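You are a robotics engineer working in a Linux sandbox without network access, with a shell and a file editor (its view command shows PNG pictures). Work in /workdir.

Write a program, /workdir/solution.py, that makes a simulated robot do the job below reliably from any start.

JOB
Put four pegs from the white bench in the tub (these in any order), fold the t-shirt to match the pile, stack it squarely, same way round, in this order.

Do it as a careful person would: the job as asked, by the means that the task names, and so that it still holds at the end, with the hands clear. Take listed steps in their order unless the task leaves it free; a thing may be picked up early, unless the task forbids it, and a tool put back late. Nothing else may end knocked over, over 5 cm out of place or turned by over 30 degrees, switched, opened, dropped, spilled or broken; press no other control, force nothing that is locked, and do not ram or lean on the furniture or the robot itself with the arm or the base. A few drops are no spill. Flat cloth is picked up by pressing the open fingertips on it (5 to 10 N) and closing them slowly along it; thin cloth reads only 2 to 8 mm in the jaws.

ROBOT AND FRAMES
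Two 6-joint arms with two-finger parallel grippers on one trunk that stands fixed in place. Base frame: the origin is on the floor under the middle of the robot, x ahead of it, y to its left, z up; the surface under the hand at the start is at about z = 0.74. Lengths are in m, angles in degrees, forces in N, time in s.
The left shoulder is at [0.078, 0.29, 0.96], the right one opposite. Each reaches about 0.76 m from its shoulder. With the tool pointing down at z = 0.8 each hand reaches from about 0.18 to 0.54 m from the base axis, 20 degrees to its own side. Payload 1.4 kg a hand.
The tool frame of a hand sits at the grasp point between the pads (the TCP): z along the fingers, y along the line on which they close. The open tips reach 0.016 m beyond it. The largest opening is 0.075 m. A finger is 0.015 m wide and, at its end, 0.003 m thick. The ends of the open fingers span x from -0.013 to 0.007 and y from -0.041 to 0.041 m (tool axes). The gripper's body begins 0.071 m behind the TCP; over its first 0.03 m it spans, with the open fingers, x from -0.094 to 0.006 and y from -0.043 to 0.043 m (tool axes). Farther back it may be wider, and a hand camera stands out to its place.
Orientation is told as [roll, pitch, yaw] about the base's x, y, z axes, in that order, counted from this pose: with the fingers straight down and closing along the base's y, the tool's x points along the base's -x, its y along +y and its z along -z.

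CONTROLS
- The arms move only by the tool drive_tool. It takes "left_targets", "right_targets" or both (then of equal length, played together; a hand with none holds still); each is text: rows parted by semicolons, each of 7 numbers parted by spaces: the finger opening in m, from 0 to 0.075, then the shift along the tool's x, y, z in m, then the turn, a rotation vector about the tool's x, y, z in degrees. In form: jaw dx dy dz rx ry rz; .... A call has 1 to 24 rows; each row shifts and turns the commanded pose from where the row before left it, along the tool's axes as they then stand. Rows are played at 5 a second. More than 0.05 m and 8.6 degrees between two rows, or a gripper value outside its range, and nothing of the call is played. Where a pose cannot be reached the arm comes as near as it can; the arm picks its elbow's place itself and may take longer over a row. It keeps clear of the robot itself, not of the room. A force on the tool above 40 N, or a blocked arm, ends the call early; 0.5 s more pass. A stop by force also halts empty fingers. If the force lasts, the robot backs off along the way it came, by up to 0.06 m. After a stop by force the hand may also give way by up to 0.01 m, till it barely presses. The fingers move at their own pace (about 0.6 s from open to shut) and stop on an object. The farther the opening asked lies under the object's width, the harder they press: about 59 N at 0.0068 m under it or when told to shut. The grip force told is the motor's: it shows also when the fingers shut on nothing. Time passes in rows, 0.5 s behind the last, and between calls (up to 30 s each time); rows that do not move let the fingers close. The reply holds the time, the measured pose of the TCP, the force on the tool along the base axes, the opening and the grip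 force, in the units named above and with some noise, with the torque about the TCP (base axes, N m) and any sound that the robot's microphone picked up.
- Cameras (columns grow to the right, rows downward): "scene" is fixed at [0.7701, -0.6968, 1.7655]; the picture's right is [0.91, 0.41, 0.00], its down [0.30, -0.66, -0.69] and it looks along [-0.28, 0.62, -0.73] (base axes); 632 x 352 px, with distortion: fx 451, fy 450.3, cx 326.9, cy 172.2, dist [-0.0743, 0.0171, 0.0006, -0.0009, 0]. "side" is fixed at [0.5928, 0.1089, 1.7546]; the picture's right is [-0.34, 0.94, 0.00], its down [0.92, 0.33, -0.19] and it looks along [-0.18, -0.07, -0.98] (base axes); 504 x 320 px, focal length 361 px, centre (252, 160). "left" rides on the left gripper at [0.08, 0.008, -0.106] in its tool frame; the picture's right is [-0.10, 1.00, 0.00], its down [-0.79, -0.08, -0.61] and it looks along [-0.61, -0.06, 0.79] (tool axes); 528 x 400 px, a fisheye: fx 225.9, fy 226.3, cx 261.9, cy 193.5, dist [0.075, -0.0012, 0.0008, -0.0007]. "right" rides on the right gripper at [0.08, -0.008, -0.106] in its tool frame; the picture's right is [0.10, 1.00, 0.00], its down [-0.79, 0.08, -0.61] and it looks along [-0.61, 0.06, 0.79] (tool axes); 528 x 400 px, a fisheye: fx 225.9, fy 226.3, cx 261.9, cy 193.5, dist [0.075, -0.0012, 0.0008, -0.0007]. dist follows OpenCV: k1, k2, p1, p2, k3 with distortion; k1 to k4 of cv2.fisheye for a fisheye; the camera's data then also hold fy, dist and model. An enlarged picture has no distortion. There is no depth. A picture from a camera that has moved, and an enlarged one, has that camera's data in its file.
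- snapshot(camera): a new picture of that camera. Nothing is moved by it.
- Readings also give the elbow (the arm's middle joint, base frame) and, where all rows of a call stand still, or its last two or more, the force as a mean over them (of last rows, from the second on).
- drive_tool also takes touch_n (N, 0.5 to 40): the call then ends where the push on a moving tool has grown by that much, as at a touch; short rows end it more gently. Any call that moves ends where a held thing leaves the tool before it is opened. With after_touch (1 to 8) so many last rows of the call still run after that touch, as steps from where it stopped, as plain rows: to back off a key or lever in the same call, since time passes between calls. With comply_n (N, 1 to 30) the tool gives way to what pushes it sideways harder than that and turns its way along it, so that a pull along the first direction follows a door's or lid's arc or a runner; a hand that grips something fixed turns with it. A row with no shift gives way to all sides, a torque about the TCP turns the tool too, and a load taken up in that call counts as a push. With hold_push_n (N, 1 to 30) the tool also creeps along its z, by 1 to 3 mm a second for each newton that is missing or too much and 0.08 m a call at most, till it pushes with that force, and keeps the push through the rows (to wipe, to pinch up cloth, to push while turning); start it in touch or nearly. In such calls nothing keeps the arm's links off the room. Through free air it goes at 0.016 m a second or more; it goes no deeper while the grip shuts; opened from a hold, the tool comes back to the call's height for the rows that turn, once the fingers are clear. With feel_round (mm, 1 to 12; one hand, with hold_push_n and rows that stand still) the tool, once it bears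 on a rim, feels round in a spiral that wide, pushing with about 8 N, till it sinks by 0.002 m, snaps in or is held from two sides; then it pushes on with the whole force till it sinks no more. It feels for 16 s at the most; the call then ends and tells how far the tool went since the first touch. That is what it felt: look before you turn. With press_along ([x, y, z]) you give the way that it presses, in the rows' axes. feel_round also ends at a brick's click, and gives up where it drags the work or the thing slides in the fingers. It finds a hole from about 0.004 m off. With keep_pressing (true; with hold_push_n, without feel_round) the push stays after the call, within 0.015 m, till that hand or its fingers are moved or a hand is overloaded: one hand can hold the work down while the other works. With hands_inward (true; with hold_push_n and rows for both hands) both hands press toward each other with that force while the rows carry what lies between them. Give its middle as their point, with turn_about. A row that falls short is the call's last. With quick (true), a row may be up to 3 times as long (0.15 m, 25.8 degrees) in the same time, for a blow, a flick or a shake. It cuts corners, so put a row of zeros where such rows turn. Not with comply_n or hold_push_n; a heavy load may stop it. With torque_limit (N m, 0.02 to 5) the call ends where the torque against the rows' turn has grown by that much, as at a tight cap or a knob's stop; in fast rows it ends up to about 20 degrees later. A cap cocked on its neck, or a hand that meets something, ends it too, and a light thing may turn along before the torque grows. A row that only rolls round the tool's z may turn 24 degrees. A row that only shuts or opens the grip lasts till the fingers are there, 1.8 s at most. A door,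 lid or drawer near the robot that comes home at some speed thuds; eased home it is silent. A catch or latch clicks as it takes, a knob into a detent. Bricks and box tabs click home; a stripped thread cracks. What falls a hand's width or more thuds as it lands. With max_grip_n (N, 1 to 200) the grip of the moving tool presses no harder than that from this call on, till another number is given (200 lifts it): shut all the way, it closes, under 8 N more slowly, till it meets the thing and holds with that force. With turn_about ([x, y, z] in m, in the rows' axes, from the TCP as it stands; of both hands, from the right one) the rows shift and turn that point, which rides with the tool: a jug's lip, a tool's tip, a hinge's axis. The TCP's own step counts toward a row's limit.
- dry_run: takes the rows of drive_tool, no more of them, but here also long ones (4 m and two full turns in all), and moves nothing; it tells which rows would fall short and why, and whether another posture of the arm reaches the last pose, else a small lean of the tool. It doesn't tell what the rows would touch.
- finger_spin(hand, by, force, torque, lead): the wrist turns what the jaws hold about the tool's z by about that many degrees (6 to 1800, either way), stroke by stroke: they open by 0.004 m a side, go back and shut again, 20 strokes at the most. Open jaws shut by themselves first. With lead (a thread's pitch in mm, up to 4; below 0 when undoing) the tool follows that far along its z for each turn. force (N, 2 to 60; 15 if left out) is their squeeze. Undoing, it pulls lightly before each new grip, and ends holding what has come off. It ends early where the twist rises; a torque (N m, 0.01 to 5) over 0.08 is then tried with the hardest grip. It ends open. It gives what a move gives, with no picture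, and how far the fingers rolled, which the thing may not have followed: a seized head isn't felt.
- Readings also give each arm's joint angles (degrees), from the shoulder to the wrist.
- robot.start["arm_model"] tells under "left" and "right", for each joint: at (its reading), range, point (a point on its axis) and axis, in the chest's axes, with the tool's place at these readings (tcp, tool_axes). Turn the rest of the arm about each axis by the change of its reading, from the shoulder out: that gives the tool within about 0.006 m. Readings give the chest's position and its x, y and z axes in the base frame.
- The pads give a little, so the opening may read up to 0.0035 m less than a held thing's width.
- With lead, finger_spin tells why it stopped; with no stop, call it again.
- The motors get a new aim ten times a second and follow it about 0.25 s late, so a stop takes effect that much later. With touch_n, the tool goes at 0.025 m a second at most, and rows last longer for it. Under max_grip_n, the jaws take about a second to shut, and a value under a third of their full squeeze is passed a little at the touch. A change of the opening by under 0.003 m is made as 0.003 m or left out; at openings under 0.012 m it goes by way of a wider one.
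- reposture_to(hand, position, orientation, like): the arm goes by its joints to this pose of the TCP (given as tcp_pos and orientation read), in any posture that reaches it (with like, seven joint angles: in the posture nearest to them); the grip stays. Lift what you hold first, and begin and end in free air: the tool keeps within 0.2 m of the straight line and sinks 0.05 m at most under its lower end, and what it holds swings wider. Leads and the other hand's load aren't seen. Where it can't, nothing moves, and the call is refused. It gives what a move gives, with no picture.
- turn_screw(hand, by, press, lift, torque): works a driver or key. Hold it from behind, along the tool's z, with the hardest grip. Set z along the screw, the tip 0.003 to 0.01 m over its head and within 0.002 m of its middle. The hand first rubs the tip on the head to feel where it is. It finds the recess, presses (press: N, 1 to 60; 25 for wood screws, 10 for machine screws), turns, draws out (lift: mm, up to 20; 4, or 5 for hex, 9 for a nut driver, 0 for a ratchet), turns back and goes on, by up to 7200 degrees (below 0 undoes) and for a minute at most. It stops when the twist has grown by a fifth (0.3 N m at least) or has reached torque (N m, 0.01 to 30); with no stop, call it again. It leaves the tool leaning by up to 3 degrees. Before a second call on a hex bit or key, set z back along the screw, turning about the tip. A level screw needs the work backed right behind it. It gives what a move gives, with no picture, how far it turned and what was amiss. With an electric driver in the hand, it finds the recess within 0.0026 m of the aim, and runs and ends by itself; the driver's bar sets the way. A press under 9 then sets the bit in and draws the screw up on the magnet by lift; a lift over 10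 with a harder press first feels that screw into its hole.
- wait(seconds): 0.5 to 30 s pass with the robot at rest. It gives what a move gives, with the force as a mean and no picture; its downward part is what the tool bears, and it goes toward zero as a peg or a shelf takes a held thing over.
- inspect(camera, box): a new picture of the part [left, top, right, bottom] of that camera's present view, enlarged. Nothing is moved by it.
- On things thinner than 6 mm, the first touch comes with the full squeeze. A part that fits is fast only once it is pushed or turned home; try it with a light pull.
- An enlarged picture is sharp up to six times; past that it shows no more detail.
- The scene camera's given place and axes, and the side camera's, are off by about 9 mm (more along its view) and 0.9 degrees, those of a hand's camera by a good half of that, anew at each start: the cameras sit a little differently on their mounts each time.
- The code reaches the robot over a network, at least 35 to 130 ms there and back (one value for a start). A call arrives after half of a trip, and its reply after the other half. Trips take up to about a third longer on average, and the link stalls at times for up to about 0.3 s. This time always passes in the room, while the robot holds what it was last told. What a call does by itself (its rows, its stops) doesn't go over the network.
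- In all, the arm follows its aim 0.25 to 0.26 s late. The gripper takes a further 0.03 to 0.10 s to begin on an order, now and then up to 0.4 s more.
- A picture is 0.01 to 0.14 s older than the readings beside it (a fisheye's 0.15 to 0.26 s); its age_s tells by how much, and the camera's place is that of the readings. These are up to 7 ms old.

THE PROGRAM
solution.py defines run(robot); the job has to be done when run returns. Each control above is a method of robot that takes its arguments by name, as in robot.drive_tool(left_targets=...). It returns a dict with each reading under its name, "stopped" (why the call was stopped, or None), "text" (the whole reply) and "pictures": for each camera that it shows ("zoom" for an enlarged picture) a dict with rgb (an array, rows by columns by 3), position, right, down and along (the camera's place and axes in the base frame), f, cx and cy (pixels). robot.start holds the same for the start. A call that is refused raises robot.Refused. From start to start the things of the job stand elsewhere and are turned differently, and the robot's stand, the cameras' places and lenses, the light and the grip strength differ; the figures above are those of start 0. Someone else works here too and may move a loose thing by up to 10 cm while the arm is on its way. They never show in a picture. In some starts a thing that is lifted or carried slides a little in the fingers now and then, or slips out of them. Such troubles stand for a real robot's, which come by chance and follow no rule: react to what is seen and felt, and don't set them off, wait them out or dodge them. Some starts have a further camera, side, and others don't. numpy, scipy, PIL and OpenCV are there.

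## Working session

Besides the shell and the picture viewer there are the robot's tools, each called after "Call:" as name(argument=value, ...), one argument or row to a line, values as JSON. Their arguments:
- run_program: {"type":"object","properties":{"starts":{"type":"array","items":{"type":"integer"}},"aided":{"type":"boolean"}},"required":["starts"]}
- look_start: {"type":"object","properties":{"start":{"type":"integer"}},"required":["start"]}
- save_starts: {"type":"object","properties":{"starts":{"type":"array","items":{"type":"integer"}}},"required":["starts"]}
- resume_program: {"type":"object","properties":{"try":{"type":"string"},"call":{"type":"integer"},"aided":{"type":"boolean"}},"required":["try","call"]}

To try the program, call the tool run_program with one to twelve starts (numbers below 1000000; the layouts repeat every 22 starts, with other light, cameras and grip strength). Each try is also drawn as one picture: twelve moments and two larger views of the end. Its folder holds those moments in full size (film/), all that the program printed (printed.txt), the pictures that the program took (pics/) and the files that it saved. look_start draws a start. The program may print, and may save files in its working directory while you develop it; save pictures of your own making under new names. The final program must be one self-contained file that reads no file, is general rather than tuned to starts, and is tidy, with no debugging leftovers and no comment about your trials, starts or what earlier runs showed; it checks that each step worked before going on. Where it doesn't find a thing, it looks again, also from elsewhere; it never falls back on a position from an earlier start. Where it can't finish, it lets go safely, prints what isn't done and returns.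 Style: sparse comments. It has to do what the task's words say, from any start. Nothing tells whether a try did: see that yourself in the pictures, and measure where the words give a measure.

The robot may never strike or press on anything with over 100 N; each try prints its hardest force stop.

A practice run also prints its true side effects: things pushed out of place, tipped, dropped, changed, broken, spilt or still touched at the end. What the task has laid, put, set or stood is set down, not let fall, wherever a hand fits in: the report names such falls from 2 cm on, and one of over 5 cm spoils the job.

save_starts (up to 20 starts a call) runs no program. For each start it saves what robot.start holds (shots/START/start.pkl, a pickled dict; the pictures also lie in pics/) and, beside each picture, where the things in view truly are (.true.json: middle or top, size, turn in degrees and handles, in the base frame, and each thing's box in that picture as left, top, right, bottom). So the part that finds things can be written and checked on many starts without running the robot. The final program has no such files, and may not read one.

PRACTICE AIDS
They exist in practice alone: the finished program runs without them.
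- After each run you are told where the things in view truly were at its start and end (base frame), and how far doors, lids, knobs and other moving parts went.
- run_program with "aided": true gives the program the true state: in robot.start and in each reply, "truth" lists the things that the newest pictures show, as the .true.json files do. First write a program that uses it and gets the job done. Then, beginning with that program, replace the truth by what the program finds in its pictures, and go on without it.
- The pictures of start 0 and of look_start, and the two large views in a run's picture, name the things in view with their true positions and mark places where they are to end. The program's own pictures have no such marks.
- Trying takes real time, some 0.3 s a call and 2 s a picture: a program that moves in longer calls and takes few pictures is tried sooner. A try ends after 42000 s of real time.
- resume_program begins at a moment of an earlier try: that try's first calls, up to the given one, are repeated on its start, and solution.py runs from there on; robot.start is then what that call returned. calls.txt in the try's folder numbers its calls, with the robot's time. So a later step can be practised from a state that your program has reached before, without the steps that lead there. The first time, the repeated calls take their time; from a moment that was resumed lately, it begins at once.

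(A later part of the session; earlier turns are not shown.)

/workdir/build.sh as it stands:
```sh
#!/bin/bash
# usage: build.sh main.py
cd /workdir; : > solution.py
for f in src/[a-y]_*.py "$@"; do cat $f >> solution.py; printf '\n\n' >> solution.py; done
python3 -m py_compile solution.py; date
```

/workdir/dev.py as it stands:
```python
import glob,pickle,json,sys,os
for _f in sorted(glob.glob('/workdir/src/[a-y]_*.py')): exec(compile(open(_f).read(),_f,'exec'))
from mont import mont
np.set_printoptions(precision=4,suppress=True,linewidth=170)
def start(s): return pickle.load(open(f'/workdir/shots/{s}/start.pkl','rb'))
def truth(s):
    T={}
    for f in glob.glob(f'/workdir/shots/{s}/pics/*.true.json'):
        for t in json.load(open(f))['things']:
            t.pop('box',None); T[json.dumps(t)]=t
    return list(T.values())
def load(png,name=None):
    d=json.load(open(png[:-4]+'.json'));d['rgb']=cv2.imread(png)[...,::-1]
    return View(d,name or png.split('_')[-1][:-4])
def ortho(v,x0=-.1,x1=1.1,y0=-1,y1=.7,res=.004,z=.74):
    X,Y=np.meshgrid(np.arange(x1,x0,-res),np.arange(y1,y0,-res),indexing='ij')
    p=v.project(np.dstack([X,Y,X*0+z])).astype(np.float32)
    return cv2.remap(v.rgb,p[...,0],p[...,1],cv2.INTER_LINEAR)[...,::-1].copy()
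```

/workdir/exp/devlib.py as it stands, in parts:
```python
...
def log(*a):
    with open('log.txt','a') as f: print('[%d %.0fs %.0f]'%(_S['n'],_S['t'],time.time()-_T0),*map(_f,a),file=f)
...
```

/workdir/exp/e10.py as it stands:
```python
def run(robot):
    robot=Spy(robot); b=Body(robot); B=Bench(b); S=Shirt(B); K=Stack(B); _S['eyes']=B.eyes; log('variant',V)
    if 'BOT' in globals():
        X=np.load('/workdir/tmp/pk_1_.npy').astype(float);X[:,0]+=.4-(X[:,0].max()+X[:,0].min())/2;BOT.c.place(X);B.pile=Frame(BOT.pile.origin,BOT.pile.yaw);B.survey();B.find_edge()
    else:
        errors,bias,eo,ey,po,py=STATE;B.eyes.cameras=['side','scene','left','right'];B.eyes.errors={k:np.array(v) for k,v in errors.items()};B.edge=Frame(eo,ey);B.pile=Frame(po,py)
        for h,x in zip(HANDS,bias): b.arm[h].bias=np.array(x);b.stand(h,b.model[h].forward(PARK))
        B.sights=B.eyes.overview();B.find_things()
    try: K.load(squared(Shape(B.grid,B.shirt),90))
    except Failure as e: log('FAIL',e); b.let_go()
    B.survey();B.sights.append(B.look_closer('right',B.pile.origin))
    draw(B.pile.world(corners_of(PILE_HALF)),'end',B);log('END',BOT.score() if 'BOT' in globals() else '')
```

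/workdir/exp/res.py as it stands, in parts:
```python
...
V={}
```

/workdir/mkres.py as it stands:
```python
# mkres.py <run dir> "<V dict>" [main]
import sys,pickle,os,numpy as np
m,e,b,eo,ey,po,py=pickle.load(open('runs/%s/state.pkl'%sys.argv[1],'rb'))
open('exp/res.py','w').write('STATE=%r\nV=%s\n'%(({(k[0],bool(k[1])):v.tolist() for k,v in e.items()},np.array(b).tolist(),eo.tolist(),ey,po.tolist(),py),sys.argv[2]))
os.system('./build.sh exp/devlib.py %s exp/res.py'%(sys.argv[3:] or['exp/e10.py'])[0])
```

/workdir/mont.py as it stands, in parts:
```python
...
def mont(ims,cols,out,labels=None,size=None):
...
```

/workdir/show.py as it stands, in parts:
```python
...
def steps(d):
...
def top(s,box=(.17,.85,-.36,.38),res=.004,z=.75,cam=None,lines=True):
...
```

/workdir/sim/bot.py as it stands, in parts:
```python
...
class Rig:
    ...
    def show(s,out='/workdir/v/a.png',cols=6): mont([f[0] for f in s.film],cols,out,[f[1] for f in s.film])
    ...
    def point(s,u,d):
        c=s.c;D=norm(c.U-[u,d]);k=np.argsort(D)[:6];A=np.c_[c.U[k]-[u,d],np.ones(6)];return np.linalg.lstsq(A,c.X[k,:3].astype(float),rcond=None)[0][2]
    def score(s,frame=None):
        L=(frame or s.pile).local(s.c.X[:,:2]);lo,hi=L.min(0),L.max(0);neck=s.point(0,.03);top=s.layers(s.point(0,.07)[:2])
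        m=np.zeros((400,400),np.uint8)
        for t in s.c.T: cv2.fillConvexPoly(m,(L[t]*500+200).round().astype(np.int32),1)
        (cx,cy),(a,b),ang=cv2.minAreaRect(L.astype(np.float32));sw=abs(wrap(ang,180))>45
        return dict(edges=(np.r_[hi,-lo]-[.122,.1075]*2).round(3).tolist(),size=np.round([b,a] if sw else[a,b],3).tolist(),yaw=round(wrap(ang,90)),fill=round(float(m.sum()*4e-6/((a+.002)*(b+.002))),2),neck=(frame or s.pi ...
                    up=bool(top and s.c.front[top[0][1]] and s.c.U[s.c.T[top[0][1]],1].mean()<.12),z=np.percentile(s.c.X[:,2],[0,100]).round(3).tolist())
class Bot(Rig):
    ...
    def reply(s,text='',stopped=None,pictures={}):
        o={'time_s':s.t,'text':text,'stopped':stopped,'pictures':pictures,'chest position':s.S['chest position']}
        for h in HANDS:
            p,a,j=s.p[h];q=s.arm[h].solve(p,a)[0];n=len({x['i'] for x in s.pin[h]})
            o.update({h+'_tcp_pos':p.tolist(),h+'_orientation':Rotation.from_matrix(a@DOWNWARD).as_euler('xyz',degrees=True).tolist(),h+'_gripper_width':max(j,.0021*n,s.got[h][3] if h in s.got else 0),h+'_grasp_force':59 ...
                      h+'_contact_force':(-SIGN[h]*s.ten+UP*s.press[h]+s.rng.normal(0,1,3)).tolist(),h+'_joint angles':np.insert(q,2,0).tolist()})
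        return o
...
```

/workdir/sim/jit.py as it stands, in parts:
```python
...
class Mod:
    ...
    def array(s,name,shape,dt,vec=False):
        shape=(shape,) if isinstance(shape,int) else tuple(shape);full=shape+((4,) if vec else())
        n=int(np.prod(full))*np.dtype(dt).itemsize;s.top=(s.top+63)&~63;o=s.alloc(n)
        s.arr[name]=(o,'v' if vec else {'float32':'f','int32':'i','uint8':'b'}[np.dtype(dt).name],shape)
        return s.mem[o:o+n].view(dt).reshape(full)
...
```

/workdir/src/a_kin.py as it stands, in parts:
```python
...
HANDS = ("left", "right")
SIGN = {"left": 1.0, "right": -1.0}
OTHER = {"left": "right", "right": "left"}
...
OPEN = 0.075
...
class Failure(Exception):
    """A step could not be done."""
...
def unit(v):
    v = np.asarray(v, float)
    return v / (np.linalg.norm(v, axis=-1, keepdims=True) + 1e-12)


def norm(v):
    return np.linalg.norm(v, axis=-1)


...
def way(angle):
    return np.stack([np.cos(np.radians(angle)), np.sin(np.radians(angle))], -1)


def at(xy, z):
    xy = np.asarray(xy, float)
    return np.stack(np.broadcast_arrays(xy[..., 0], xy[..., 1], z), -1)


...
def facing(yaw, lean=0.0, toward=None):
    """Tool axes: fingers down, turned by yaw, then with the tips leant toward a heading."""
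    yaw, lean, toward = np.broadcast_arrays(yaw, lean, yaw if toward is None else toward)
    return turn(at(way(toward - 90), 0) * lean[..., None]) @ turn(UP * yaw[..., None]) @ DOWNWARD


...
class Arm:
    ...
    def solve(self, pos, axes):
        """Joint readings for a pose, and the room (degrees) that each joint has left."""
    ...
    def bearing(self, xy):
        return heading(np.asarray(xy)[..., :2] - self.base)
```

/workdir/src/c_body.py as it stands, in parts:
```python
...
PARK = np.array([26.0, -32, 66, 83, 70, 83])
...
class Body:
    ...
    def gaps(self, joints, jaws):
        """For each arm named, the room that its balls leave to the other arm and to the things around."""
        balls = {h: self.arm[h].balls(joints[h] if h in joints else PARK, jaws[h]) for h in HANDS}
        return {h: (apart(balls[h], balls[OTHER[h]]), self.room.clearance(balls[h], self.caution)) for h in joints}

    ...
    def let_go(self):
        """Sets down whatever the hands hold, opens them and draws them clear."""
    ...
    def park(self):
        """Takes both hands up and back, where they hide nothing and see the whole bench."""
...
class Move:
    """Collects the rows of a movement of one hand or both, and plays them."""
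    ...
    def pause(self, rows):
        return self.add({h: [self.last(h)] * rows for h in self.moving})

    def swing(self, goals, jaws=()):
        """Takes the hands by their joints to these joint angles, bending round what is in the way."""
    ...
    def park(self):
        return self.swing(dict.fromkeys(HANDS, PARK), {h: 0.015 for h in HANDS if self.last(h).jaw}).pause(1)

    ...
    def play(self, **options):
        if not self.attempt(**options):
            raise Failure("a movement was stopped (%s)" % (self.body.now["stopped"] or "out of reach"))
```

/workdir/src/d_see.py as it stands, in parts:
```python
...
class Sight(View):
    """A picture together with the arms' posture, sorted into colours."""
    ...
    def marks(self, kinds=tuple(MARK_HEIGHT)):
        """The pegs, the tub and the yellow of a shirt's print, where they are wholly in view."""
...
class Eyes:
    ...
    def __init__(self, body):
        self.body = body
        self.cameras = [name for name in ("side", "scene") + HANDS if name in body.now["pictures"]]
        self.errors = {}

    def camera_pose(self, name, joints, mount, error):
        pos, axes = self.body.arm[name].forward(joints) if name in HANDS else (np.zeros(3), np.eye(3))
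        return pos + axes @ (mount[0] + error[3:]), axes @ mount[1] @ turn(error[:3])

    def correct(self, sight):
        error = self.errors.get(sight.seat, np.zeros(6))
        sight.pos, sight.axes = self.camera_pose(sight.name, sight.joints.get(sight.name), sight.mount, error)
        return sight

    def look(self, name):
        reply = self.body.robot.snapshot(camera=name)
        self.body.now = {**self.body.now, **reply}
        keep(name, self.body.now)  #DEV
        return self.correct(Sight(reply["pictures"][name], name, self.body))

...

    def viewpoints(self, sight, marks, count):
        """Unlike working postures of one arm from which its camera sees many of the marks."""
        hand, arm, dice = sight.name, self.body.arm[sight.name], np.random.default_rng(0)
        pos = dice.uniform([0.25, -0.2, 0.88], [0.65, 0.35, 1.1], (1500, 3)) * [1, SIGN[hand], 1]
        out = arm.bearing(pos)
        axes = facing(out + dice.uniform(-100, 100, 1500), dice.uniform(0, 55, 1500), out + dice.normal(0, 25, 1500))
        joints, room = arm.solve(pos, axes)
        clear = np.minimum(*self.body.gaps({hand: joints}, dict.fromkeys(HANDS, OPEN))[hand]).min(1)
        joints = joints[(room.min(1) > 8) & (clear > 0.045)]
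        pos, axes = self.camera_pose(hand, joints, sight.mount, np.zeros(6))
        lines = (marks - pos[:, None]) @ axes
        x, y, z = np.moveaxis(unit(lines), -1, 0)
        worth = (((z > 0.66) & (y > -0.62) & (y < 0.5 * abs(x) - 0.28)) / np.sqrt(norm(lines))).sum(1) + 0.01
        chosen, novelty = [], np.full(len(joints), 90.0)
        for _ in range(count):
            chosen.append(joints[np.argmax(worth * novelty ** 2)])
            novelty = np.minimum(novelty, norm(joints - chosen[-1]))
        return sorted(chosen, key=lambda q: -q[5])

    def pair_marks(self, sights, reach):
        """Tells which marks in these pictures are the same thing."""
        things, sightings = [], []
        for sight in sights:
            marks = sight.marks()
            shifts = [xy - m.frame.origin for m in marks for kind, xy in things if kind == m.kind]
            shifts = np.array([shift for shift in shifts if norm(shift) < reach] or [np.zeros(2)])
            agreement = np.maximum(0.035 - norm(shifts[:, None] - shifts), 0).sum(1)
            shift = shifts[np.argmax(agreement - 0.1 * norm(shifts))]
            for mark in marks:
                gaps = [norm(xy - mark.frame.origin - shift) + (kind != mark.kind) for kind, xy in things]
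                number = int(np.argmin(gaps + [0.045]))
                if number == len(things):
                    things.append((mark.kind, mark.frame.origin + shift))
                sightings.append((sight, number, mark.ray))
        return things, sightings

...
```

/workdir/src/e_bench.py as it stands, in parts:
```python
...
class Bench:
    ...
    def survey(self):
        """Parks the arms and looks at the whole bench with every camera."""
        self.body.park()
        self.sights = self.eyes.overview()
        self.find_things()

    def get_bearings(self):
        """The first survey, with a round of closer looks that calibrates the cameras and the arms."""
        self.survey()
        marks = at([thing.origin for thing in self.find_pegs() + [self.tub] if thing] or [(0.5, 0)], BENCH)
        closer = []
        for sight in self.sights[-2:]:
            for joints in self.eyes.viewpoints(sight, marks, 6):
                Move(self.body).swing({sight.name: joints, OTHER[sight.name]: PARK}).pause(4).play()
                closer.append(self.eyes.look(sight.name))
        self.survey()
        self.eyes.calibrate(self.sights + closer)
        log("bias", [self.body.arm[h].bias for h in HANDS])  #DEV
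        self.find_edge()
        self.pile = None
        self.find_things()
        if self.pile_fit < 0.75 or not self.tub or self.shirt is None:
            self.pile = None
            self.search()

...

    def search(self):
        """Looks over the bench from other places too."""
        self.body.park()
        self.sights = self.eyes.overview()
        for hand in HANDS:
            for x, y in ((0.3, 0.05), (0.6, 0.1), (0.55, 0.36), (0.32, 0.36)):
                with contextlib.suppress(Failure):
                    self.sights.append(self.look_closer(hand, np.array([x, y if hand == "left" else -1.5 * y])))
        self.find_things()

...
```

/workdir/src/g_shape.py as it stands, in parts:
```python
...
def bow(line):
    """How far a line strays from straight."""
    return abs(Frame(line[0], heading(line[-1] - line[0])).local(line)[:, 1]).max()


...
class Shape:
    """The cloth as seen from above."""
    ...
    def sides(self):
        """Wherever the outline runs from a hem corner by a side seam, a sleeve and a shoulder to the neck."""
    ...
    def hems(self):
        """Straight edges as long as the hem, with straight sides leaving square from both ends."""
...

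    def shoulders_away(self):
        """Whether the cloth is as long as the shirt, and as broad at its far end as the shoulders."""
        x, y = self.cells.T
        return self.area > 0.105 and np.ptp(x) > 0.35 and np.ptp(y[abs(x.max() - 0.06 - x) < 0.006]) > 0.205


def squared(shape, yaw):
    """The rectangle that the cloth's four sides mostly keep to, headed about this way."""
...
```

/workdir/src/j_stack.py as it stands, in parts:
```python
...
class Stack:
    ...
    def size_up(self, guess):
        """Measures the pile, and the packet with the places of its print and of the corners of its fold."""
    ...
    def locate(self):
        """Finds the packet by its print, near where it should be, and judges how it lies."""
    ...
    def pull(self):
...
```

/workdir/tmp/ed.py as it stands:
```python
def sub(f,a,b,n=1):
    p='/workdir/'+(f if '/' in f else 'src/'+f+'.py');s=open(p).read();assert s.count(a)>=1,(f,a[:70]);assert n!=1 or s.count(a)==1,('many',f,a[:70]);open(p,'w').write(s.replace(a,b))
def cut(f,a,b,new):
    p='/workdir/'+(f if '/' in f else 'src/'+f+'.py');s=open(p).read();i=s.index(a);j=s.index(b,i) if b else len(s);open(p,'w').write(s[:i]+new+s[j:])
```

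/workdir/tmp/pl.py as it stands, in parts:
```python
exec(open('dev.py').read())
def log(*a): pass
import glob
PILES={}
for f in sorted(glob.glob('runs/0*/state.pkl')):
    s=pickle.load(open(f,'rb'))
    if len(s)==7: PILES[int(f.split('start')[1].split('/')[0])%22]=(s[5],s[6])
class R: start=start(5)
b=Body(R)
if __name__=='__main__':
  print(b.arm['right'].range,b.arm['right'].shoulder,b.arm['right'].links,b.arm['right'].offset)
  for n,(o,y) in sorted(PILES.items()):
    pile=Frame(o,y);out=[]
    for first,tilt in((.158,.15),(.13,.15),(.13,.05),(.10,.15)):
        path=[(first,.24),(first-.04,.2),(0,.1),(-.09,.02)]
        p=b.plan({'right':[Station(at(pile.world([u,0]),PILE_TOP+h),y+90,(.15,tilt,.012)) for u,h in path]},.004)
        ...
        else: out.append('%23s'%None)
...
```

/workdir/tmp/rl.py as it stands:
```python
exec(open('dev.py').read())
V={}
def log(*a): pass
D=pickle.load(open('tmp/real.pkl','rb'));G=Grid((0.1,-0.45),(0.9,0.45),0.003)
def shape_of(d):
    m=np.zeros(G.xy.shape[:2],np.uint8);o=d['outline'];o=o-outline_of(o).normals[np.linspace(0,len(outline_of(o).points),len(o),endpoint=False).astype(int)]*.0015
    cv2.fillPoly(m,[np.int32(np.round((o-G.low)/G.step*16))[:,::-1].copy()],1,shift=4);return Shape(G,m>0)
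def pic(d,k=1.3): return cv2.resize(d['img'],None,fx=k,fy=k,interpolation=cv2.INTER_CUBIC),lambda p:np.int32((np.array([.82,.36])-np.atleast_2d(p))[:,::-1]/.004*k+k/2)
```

```bash
cd /workdir; export OPENBLAS_NUM_THREADS=1; cd tmp; python3 - <<'E'
from ed import *
sub('e_bench','''    def search(self):''','''    def look_down(self, hand, point):
        """A picture by one hand from as straight above a point as the arm allows."""
        Move(self.body).swing({hand: self.eyes.lookout(hand, point), OTHER[hand]: PARK}, {hand: 0.015}).pause(4).play()
        return self.eyes.look(hand)

    def search(self):''')
cut('d_see','    def viewpoints(','    def pair_marks(','''    def postures(self, hand, low, high, count):
        """Free postures of one arm with its hand inside a box, and where its camera is in each."""
        arm, dice = self.body.arm[hand], np.random.default_rng(0)
        pos = dice.uniform(low, high, (count, 3))
        out = arm.bearing(pos)
        axes = facing(out + dice.uniform(-100, 100, count), dice.uniform(0, 55, count), out + dice.normal(0, 25, count))
        joints, room = arm.solve(pos, axes)
        joints = joints[room.min(1) > 8]
        joints = joints[np.minimum(*self.body.gaps({hand: joints}, dict.fromkeys(HANDS, OPEN))[hand]).min(1) > 0.045]
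        return joints, *self.camera_pose(hand, joints, self.mounts[hand], np.zeros(6))

    def viewpoints(self, hand, marks, count):
        """Unlike working postures of one arm from which its camera sees many of the marks."""
        middle, half = np.array([0.45, 0.075 * SIGN[hand], 0.99]), np.array([0.2, 0.275, 0.11])
        joints, pos, axes = self.postures(hand, middle - half, middle + half, 1500)
        lines = (marks - pos[:, None]) @ axes
        x, y, z = np.moveaxis(unit(lines), -1, 0)
        worth = (((z > 0.66) & (y > -0.62) & (y < 0.5 * abs(x) - 0.28)) / np.sqrt(norm(lines))).sum(1) + 0.01
        chosen, novelty = [], np.full(len(joints), 90.0)
        for _ in range(count):
            chosen.append(joints[np.argmax(worth * novelty ** 2)])
            novelty = np.minimum(novelty, norm(joints - chosen[-1]))
        return sorted(chosen, key=lambda q: -q[5])

    def lookout(self, hand, point):
        """The posture from which a hand's camera sees all round a point, most steeply and closely."""
        joints, pos, axes = self.postures(hand, point + [-0.2, -0.2, 0.22], point + [0.2, 0.2, 0.42], 12000)
        if not len(joints):
            raise Failure("the hand cannot get there to look")
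        ring = at(point[:2] + 0.165 * way(np.arange(0, 360, 20)), point[2])
        x, y, _ = np.moveaxis(unit((ring - pos[:, None]) @ axes), -1, 0)
        hidden = np.max([-0.68 - y, y - 0.8 * abs(x) + 0.13, abs(x) - 0.8, 0 * x], (0, 2))
        return joints[np.argmin(3 * hidden + norm(pos[:, :2] - point[:2]) + 0.3 * pos[:, 2])]

''')
sub('d_see','''        self.errors = {}
''','''        self.errors, self.mounts = {}, {}
''')
sub('d_see','''        return self.correct(Sight(reply["pictures"][name], name, self.body))''','''        sight = Sight(reply["pictures"][name], name, self.body)
        self.mounts[name] = sight.mount
        return self.correct(sight)''')
sub('e_bench','''        for sight in self.sights[-2:]:
            for joints in self.eyes.viewpoints(sight, marks, 6):
                Move(self.body).swing({sight.name: joints, OTHER[sight.name]: PARK}).pause(4).play()
                closer.append(self.eyes.look(sight.name))''','''        for hand in HANDS:
            for joints in self.eyes.viewpoints(hand, marks, 6):
                Move(self.body).swing({hand: joints, OTHER[hand]: PARK}).pause(4).play()
                closer.append(self.eyes.look(hand))''')
E
cd ..; python3 - < tmp/tw1.py
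```

```text
0 [ 0.46 -0.58] -14 cam [-0.06  0.06  0.4 ] hid -0.01 0.09s ['0.6 lean29 r0.60', '0.6 lean29 r0.60', '0.6 lean30 r0.61', '0.6 lean32 r0.62']
1 [ 0.46 -0.5 ] 11 cam [-0.05  0.    0.44] hid -0.02 0.07s ['0.3 lean14 r0.53', '0.3 lean16 r0.54', '0.3 lean17 r0.55', '0.3 lean18 r0.56']
2 [ 0.54 -0.45] 18 cam [-0.1  -0.03  0.37] hid -0.00 0.06s ['0.6 lean25 r0.58', '0.6 lean26 r0.59', '0.6 lean27 r0.60', '0.6 lean29 r0.61']
4 [ 0.53 -0.52] 3 cam [-0.1  -0.01  0.37] hid -0.00 0.05s ['0.7 lean33 r0.62', '0.7 lean33 r0.62', '0.7 lean35 r0.63', '0.8 lean37 r0.64']
5 [ 0.41 -0.61] 17 cam [0.05 0.05 0.37] hid -0.01 0.06s ['0.3 lean15 r0.52', '0.3 lean15 r0.54', '0.3 lean17 r0.55', '0.3 lean19 r0.56']
6 [ 0.44 -0.45] 14 cam [ 0.01 -0.03  0.42] hid -0.01 0.09s ['0.2 lean14 r0.53', '0.2 lean14 r0.53', '0.2 lean14 r0.53', '0.2 lean14 r0.53']
7 [ 0.37 -0.57] -15 cam [-0.01 -0.02  0.42] hid -0.02 0.07s ['0.2 lean11 r0.51', '0.2 lean12 r0.52', '0.2 lean13 r0.53', '0.3 lean16 r0.54']
8 [ 0.36 -0.63] -32 cam [ 0.04 -0.03  0.38] hid 0.00 0.06s ['0.4 lean22 r0.57', '0.4 lean22 r0.57', '0.4 lean24 r0.58', '0.4 lean25 r0.59']
9 [ 0.49 -0.6 ] 14 cam [-0.06  0.06  0.4 ] hid -0.01 0.04s ['0.6 lean27 r0.59', '0.6 lean30 r0.60', '0.6 lean31 r0.62', '0.7 lean34 r0.63']
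10 [ 0.48 -0.56] 32 cam [-0.06  0.05  0.4 ] hid -0.01 0.06s ['0.3 lean20 r0.54', '0.3 lean20 r0.55', '0.4 lean21 r0.56', '0.4 lean21 r0.57']
11 [ 0.47 -0.61] -2 cam [-0.06  0.06  0.4 ] hid -0.01 0.05s ['0.6 lean30 r0.60', '0.6 lean31 r0.61', '0.6 lean32 r0.62', '0.7 lean35 r0.63']
12 [ 0.51 -0.42] -25 cam [-0.03  0.06  0.49] hid -0.05 0.06s ['0.8 lean30 r0.61', '0.7 lean28 r0.60', '0.7 lean27 r0.60', '0.7 lean29 r0.60']
14 [ 0.48 -0.63] -17 cam [0.01 0.04 0.38] hid 0.02 0.04s ['0.9 lean39 r0.65', '0.9 lean40 r0.65', '0.9 lean41 r0.66', '1.0 lean44 r0.67']
15 [ 0.58 -0.5 ] -14 cam [-0.1  -0.05  0.37] hid -0.01 0.04s ['1.4 lean49 r0.69', '1.3 lean48 r0.69', '1.3 lean50 r0.69', '1.3 lean51 r0.70']
16 [ 0.39 -0.53] 11 cam [-0.   -0.02  0.42] hid -0.02 0.08s ['0.2 lean11 r0.51', '0.2 lean11 r0.51', '0.2 lean11 r0.51', '0.2 lean11 r0.51']
17 [ 0.43 -0.58] 10 cam [0.05 0.05 0.37] hid -0.00 0.06s ['0.3 lean14 r0.53', '0.3 lean16 r0.54', '0.3 lean18 r0.55', '0.3 lean20 r0.57']
19 [ 0.47 -0.51] 6 cam [-0.06  0.04  0.4 ] hid -0.00 0.06s ['0.3 lean18 r0.55', '0.3 lean20 r0.56', '0.4 lean21 r0.57', '0.4 lean22 r0.58']
20 [ 0.5  -0.47] 17 cam [-0.06  0.03  0.4 ] hid 0.01 0.08s ['0.3 lean17 r0.54', '0.3 lean19 r0.55', '0.4 lean20 r0.56', '0.4 lean21 r0.57']
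21 [ 0.47 -0.42] 20 cam [-0.04 -0.01  0.44] hid -0.03 0.08s ['0.4 lean18 r0.55', '0.4 lean17 r0.55', '0.4 lean17 r0.55', '0.4 lean18 r0.55']
```

```bash
cd /workdir; export OPENBLAS_NUM_THREADS=1; python3 - <<'E'
s=open('exp/e10.py').read()
s=s[:s.index('    try: K.load')]+'''    try:
        K.size_up(squared(Shape(B.grid,B.shirt),90).frame)
        for k in range(V.get('pulls',2)):
            try: K.pull()
            except Miss as e: log('FAIL',e); b.let_go()
            B.survey();K.locate()
    except Exception: log('FAIL',traceback.format_exc()); b.let_go()
    b.park();log('END',BOT.score() if 'BOT' in globals() else '')
'''
open('exp/e10.py','w').write(s)
E
python3 mkres.py 020_start5 "{'pulls':3}"; cd sim; timeout 500 python3 go.py 5 pegs=False | tail -5; cut -c1-250 ../tmp/w/5_0/log.txt | tail -40
```

```text
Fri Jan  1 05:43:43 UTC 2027
5 t=30/26 pegs 0 tub 0.000 0 pile 0.000 [] 1 ['Traceback (most recent call last):']
[0 0s 0] variant {'pulls': 3}
[5 2s 1] seen [['tub', array([0.482, 0.39 ]), -180], ['pile', array([ 0.398, -0.612]), 12]] 0.7401
[5 2s 1] edge [0.147 0.   ] 0.0 350
[7 6s 2] pile [ 0.398 -0.612] 11.7801 [ 0.399 -0.609] 10.7801 [0.126 0.111] [[array([-0.038,  0.005]), 0.2644]]
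[9 9s 2] packet [0.401 0.133] 88.0 [0.118 0.107] [-0.054 -0.003] -3.1391 [array([-0.114, -0.092]), array([-0.109,  0.099])]
[9 9s 2] tow 0.3062 [-0.089 -0.068] [[0.1877, 0.6268], [0.1798, 0.5669], [0.1766, 0.5051], [0.1741, 0.442], [0.171, 0.384], [0.1662, 0.3239], [0.1593, 0.2628], [0.1498, 0.202], [0.1372, 0.1425], [0.1209, 0.0859], [0.0986, 0.0298], [0.0676, -0.0221], 
[10 13s 4] pinched [[0.4651, 0.0411, 0.7442]] [0.0168] [4.4447]
[10 13s 4] pinch [None, array([0.064, 0.182])]
[16 24s 26] seen [['tub', array([0.482, 0.388]), -180], ['pile', array([ 0.399, -0.609]), 11]] 0.7401
[18 27s 26] lies [-0.012 -0.073] -11.9675 0.0996 [-0.116 -0.174] [0.123 0.12 ]
[18 27s 26] tow None [-0.089 -0.068] [[-0.1136, -0.1204], [-0.1323, -0.058], [-0.1264, 0.011], [-0.1006, 0.066], [-0.0557, 0.1122], [0.0067, 0.1427], [0.0659, 0.1569], [0.0967, 0.2078], [0.0365, 0.2279], [-0.0234, 0.2103], [-0.0791, 0.1674], [-0.1148
[18 27s 26] tow None [-0.089 -0.068] [[-0.1136, -0.1203], [-0.1318, -0.0482], [-0.1247, 0.0114], [-0.0988, 0.0659], [-0.0542, 0.1113], [0.0021, 0.1397], [0.0618, 0.1545], [0.087, 0.2073], [0.0296, 0.2268], [-0.0361, 0.2036], [-0.0915, 0.1523], [-0.11
[18 27s 26] tow None [-0.089 -0.068] [[-0.1136, -0.1203], [-0.1315, -0.0352], [-0.122, 0.0181], [-0.0992, 0.0641], [-0.0584, 0.1074], [-0.0015, 0.1376], [0.0584, 0.1529], [0.0806, 0.2073], [0.0236, 0.2262], [-0.0407, 0.2012], [-0.0896, 0.1558], [-0.1
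[18 27s 26] tow None [-0.089 -0.068] [[-0.1136, -0.1203], [-0.1312, -0.0405], [-0.1248, 0.0073], [-0.0855, 0.0811], [-0.0444, 0.1164], [0.0039, 0.1383], [0.0569, 0.1501], [0.0744, 0.2068], [0.0204, 0.2261], [-0.0463, 0.1979], [-0.0892, 0.1568], [-0.1
[18 27s 26] FAIL Traceback (most recent call last):
  File "/workdir/solution.py", line 1900, in run
    try: K.pull()
         ~~~~~~^^
  File "/workdir/solution.py", line 1841, in pull
    raise Failure("the right hand cannot draw the shirt onto the pile")
Failure: the right hand cannot draw the shirt onto the pile

[19 30s 26] END {'edges': [-0.013, 0.011, -0.017, 0.081], 'size': [0.156, 0.325], 'yaw': -25, 'fill': 0.74, 'neck': [0.042, -0.09], 'up': True, 'z': [0.741, 0.836]}
```

Call:
resume_program(
  try="020_start5",
  call=199,
)

```text
start 5: the program ran to its end; ended at 384 s after 36 calls; force stops 0; side effects: none; picture: runs/023_start5/film.png
truly, at the start (base frame, m): peg middle [0.22, 0.295, 0.748], turned 170.0 degrees; peg tub top [0.354, 0.179, 0.744], turned 111.0 degrees; peg middle [0.492, 0.023, 0.748], turned 175.0 degrees; peg middle [0.627, 0.074, 0.748], turned -61.0 degrees; peg middle [0.709, -0.144, 0.748], turned -122.0 degrees; teal t-shirt middle [0.353, -0.231, 0.77], its own corners (two of the hem, then the upper outer ends) [[0.272, -0.234, 0.742], [0.35, -0.262, 0.745], [0.365, -0.317, 0.741], [0.274, -0.162, 0.741]], the middle of its top edge [0.454, -0.227, 0.749], 17% lying open; tub middle [0.354, 0.179, 0.765], turned 111.0 degrees
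truly, at the end (base frame, m): peg middle [0.515, 0.363, 0.752], turned 95.0 degrees; peg tub top [0.483, 0.371, 0.744], turned 179.0 degrees; peg middle [0.469, 0.361, 0.752], turned 87.0 degrees; peg middle [0.493, 0.378, 0.752], turned -93.0 degrees; peg middle [0.496, 0.373, 0.768], turned -9.0 degrees; teal t-shirt middle [0.408, -0.596, 0.794], its own corners (two of the hem, then the upper outer ends) [[0.473, -0.52, 0.79], [0.497, -0.616, 0.792], [0.414, -0.585, 0.786], [0.459, -0.598, 0.803]], the middle of its top edge [0.528, -0.583, 0.765], 29% lying open
```

```bash
cd /workdir; export OPENBLAS_NUM_THREADS=1; cut -c1-260 runs/023_start5/log.txt; cat > sv.py <<'E'
# sv.py <dirs>: overhead views of the stacking
exec(open('/workdir/show.py').read().split("if __name__")[0])
K=dict(cols=4,res=.0008,only=None);K.update({a.split('=')[0]:eval(a.split('=')[1]) for a in sys.argv[1:] if '=' in a});ims=[];L=[];n=int(.36/K['res'])-1
for d in [a for a in sys.argv[1:] if '=' not in a]:
    for s in steps(d):
        if s['label'] not in(K['only'] or('tow','lies')): continue
        views=[(s['sights'][-1],s['pile'][0],.795)] if s['label']=='lies' else [(s['sights'][-2],s['pile'][0],.771),(s['sights'][-1],s['lines'][-2].mean(0),.752)] if len(s['sights'])>5 else []
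        for v,c,z in views: ims.append(top(dict(s,sights=[v]),(c[0]-.18,c[0]+.18,c[1]-.18,c[1]+.18),K['res'],z,v.name)[:n,:n]);L.append(d.split('start')[-1]+' '+s['label'])
mont(ims,K['cols'],'/workdir/v/a.png',L)
E
python3 sv.py runs/023_start5 cols=3
```

```text
[0 0s 1] variant {'pulls': 3}
[4 0s 6] seen [['tub', array([0.482, 0.375]), -180], ['pile', array([ 0.408, -0.607]), 17]] 0.8239
[6 329s 16] pile [ 0.408 -0.607] 17.4014 [ 0.409 -0.609] 18.4014 [0.115 0.103] [[array([-0.057,  0.015]), 2.1835]]
[8 333s 24] packet [0.382 0.086] 94.0 [0.129 0.106] [-0.026 -0.004] -3.1338 [array([-0.121, -0.109]), array([-0.117,  0.1  ])]
[8 333s 24] tow 0.2442 [-0.096 -0.084] [[0.2514, 0.5538], [0.2308, 0.5006], [0.2152, 0.4478], [0.2013, 0.3922], [0.1881, 0.3374], [0.1746, 0.2846], [0.1595, 0.2308], [0.1424, 0.1769], [0.1232, 0.1241], [0.1017, 0.0735], [0.0756, 0.0228], [0.046, -0.0219], [0.0
[9 337s 105] pinched [[0.484, -0.009, 0.747]] [0.0044] [8.8]
[15 347s 328] seen [['tub', array([0.482, 0.373]), -180], ['pile', array([ 0.409, -0.609]), 18]] 0.8239
[17 351s 340] lies [0.019 0.001] -4.7939 0.0287 [-0.111 -0.1  ] [0.143 0.119]
[17 351s 340] tugs [[0.0135, array([ 0.001, -0.02 ])], [0.0058, array([-0.02 , -0.005])]]
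[17 351s 340] tow 0.0008 [-0.092  0.075] [[-0.0661, 0.0829], [-0.0864, 0.0796]] [0, 4.6869]
[18 356s 434] pinched [[0.3159, -0.5501, 0.7891]] [0.0042] [9.1]
[23 361s 525] seen [['tub', array([0.482, 0.375]), -180], ['pile', array([ 0.409, -0.609]), 18]] 0.8239
[25 365s 536] lies [0.015 0.002] 0.383 0.0157 [-0.11  -0.099] [0.142 0.121]
[25 365s 536] tugs [[0.0064, array([-0.011, -0.008])], [0.0095, array([-0.008,  0.004])]]
[25 365s 536] tow 0.3046 [-0.096 -0.084] [[-0.0808, -0.0827], [-0.0918, -0.0908]] [0, -0.3384]
[26 370s 620] pinched [[0.3576, -0.7253, 0.7896]] [0.002] [8.0]
[26 370s 620] FAIL the fingers did not get hold of the cloth
[33 377s 742] seen [['tub', array([0.482, 0.373]), 0], ['pile', array([ 0.409, -0.609]), 18]] 0.8239
[35 381s 752] lies [0.012 0.   ] -1.2393 0.0139 [-0.111 -0.1  ] [0.139 0.12 ]
[36 384s 759] END 
```

View /workdir/v/a.png

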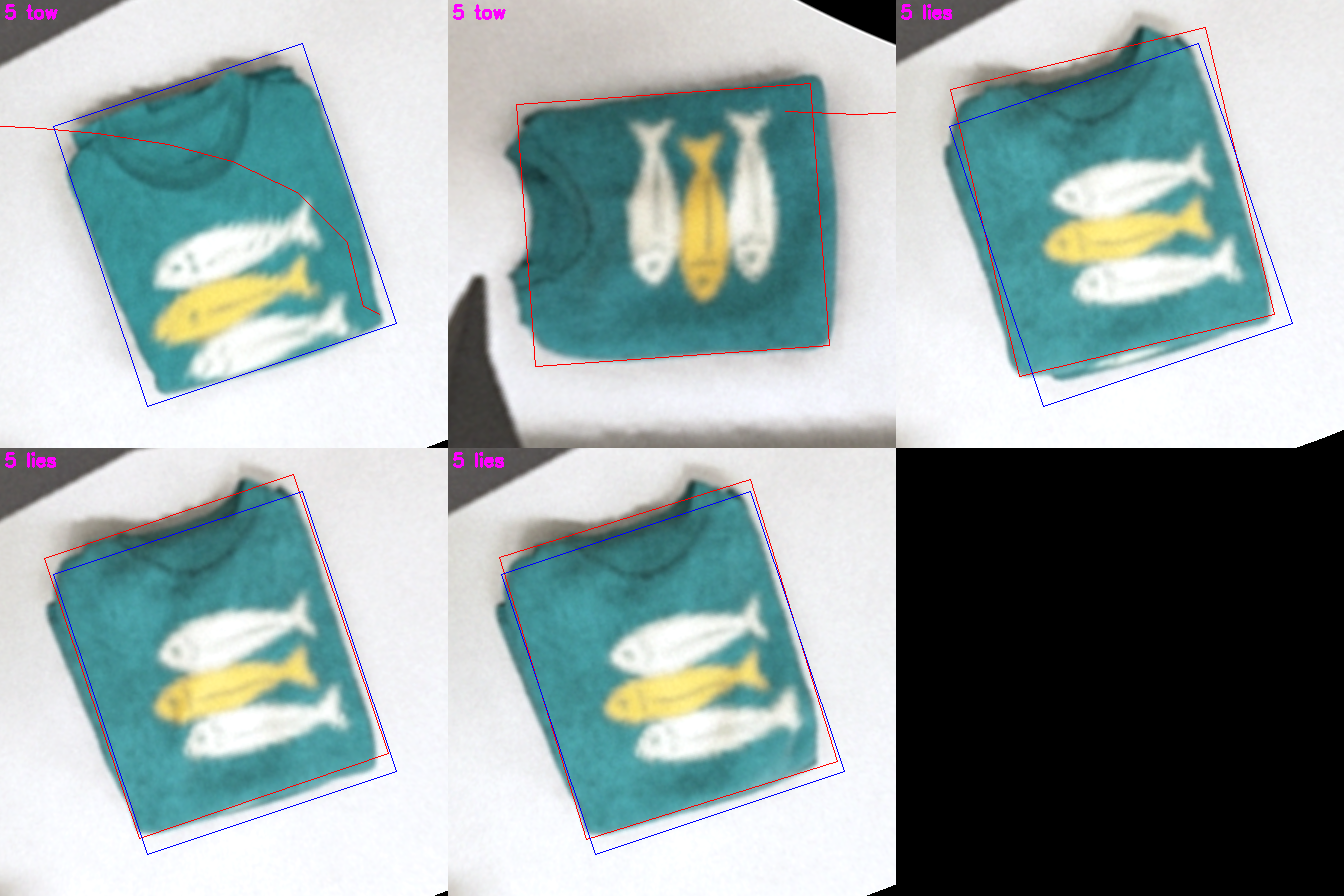

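```bash
cd /workdir; export OPENBLAS_NUM_THREADS=1; cat > tmp/v10.py <<'E'
exec(open('tmp/rl.py').read())
ims=[];L=[]
for d in D:
    if d['kind'] not in('any','hem','side','wide') or d['name'][:2] not in RUN: continue
    s=shape_of(d);im,px=pic(d,1.);S=list(s.sides());H=list(s.hems())
    if s.area<.05 or any(q.sense<0 for q in S) or d['kind']=='hem' and s.shoulders_away(): continue
    for c in s.corners: cv2.circle(im,tuple(px(s.points[c])[0]),2,(0,0,255),-1)
    for q in S: cv2.polylines(im,[px([q.hem[0],q.hem[6],q.shoulder[7],q.shoulder[0]])],False,(0,0,255))
    for h in H: cv2.polylines(im,[px(h)],False,(255,0,0),2)
    if hasattr(s,'sleeves'):
        for h in s.sleeves(): cv2.polylines(im,[px(h)],False,(0,255,255),2)
    ims.append(im);L.append(d['name'][3:]+d['kind'][0]+'%d'%(100*d['span']))
print(len(ims));mont(ims,11,'v/a.png',L)
E
(echo "RUN=('20','17')"; cat tmp/v10.py) | python3 -
```

```text
80
```

View /workdir/v/a.png

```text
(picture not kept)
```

```bash
cd /workdir; export OPENBLAS_NUM_THREADS=1; cp -r src old/src_023; cd tmp; python3 - <<'E'
from ed import *
sub('g_shape','''    def shoulders_away(self):''','''    def sleeves(self):
        """Wherever a cuff and a shoulder meet in a sleeve's tip: that tip, and the far end of the shoulders."""
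        bend, count = self.bend(5), len(self.points)
        for tip, sense in itertools.product(self.corners if count > 95 else (), (-1, 1)):
            order = (tip + sense * np.arange(count)) % count
            run, bends = self.points[order], bend[order]
            cuff = bends[-14:-7].argmax() - 14
            flaws = [(bends[0] - 84) / 20, (norm(run[cuff] - run[0]) - 0.098) / 0.028, bow(run[1:15]) / 0.011,
                     min(bends[cuff] - 55, 0) / 40, max(bends[cuff - 10:cuff].min() + 40, 0) / 32]
            others = [k for k in range(32, min(62, count // 2)) if order[k] in self.corners]
            if np.abs(flaws).max() < 1 and others:
                yield run[[0, max(others, key=lambda k: norm(run[k] - run[0]) - 0.004 * k)]]

    def shoulders_away(self):''')
E
cd ..; sed -i 's/if s.area<.05 or any(q.sense<0 for q in S) or/if s.area<.05 or d["kind"]=="side" and any(q.sense<0 for q in S) or H and not list(s.sleeves()) or/' tmp/v10.py; (echo "RUN=('20','17','16')"; sed 's/pic(d,1.)/pic(d,.8)/; s/mont(ims,11/mont(ims,14/' tmp/v10.py) | python3 -
```

```text
185
```

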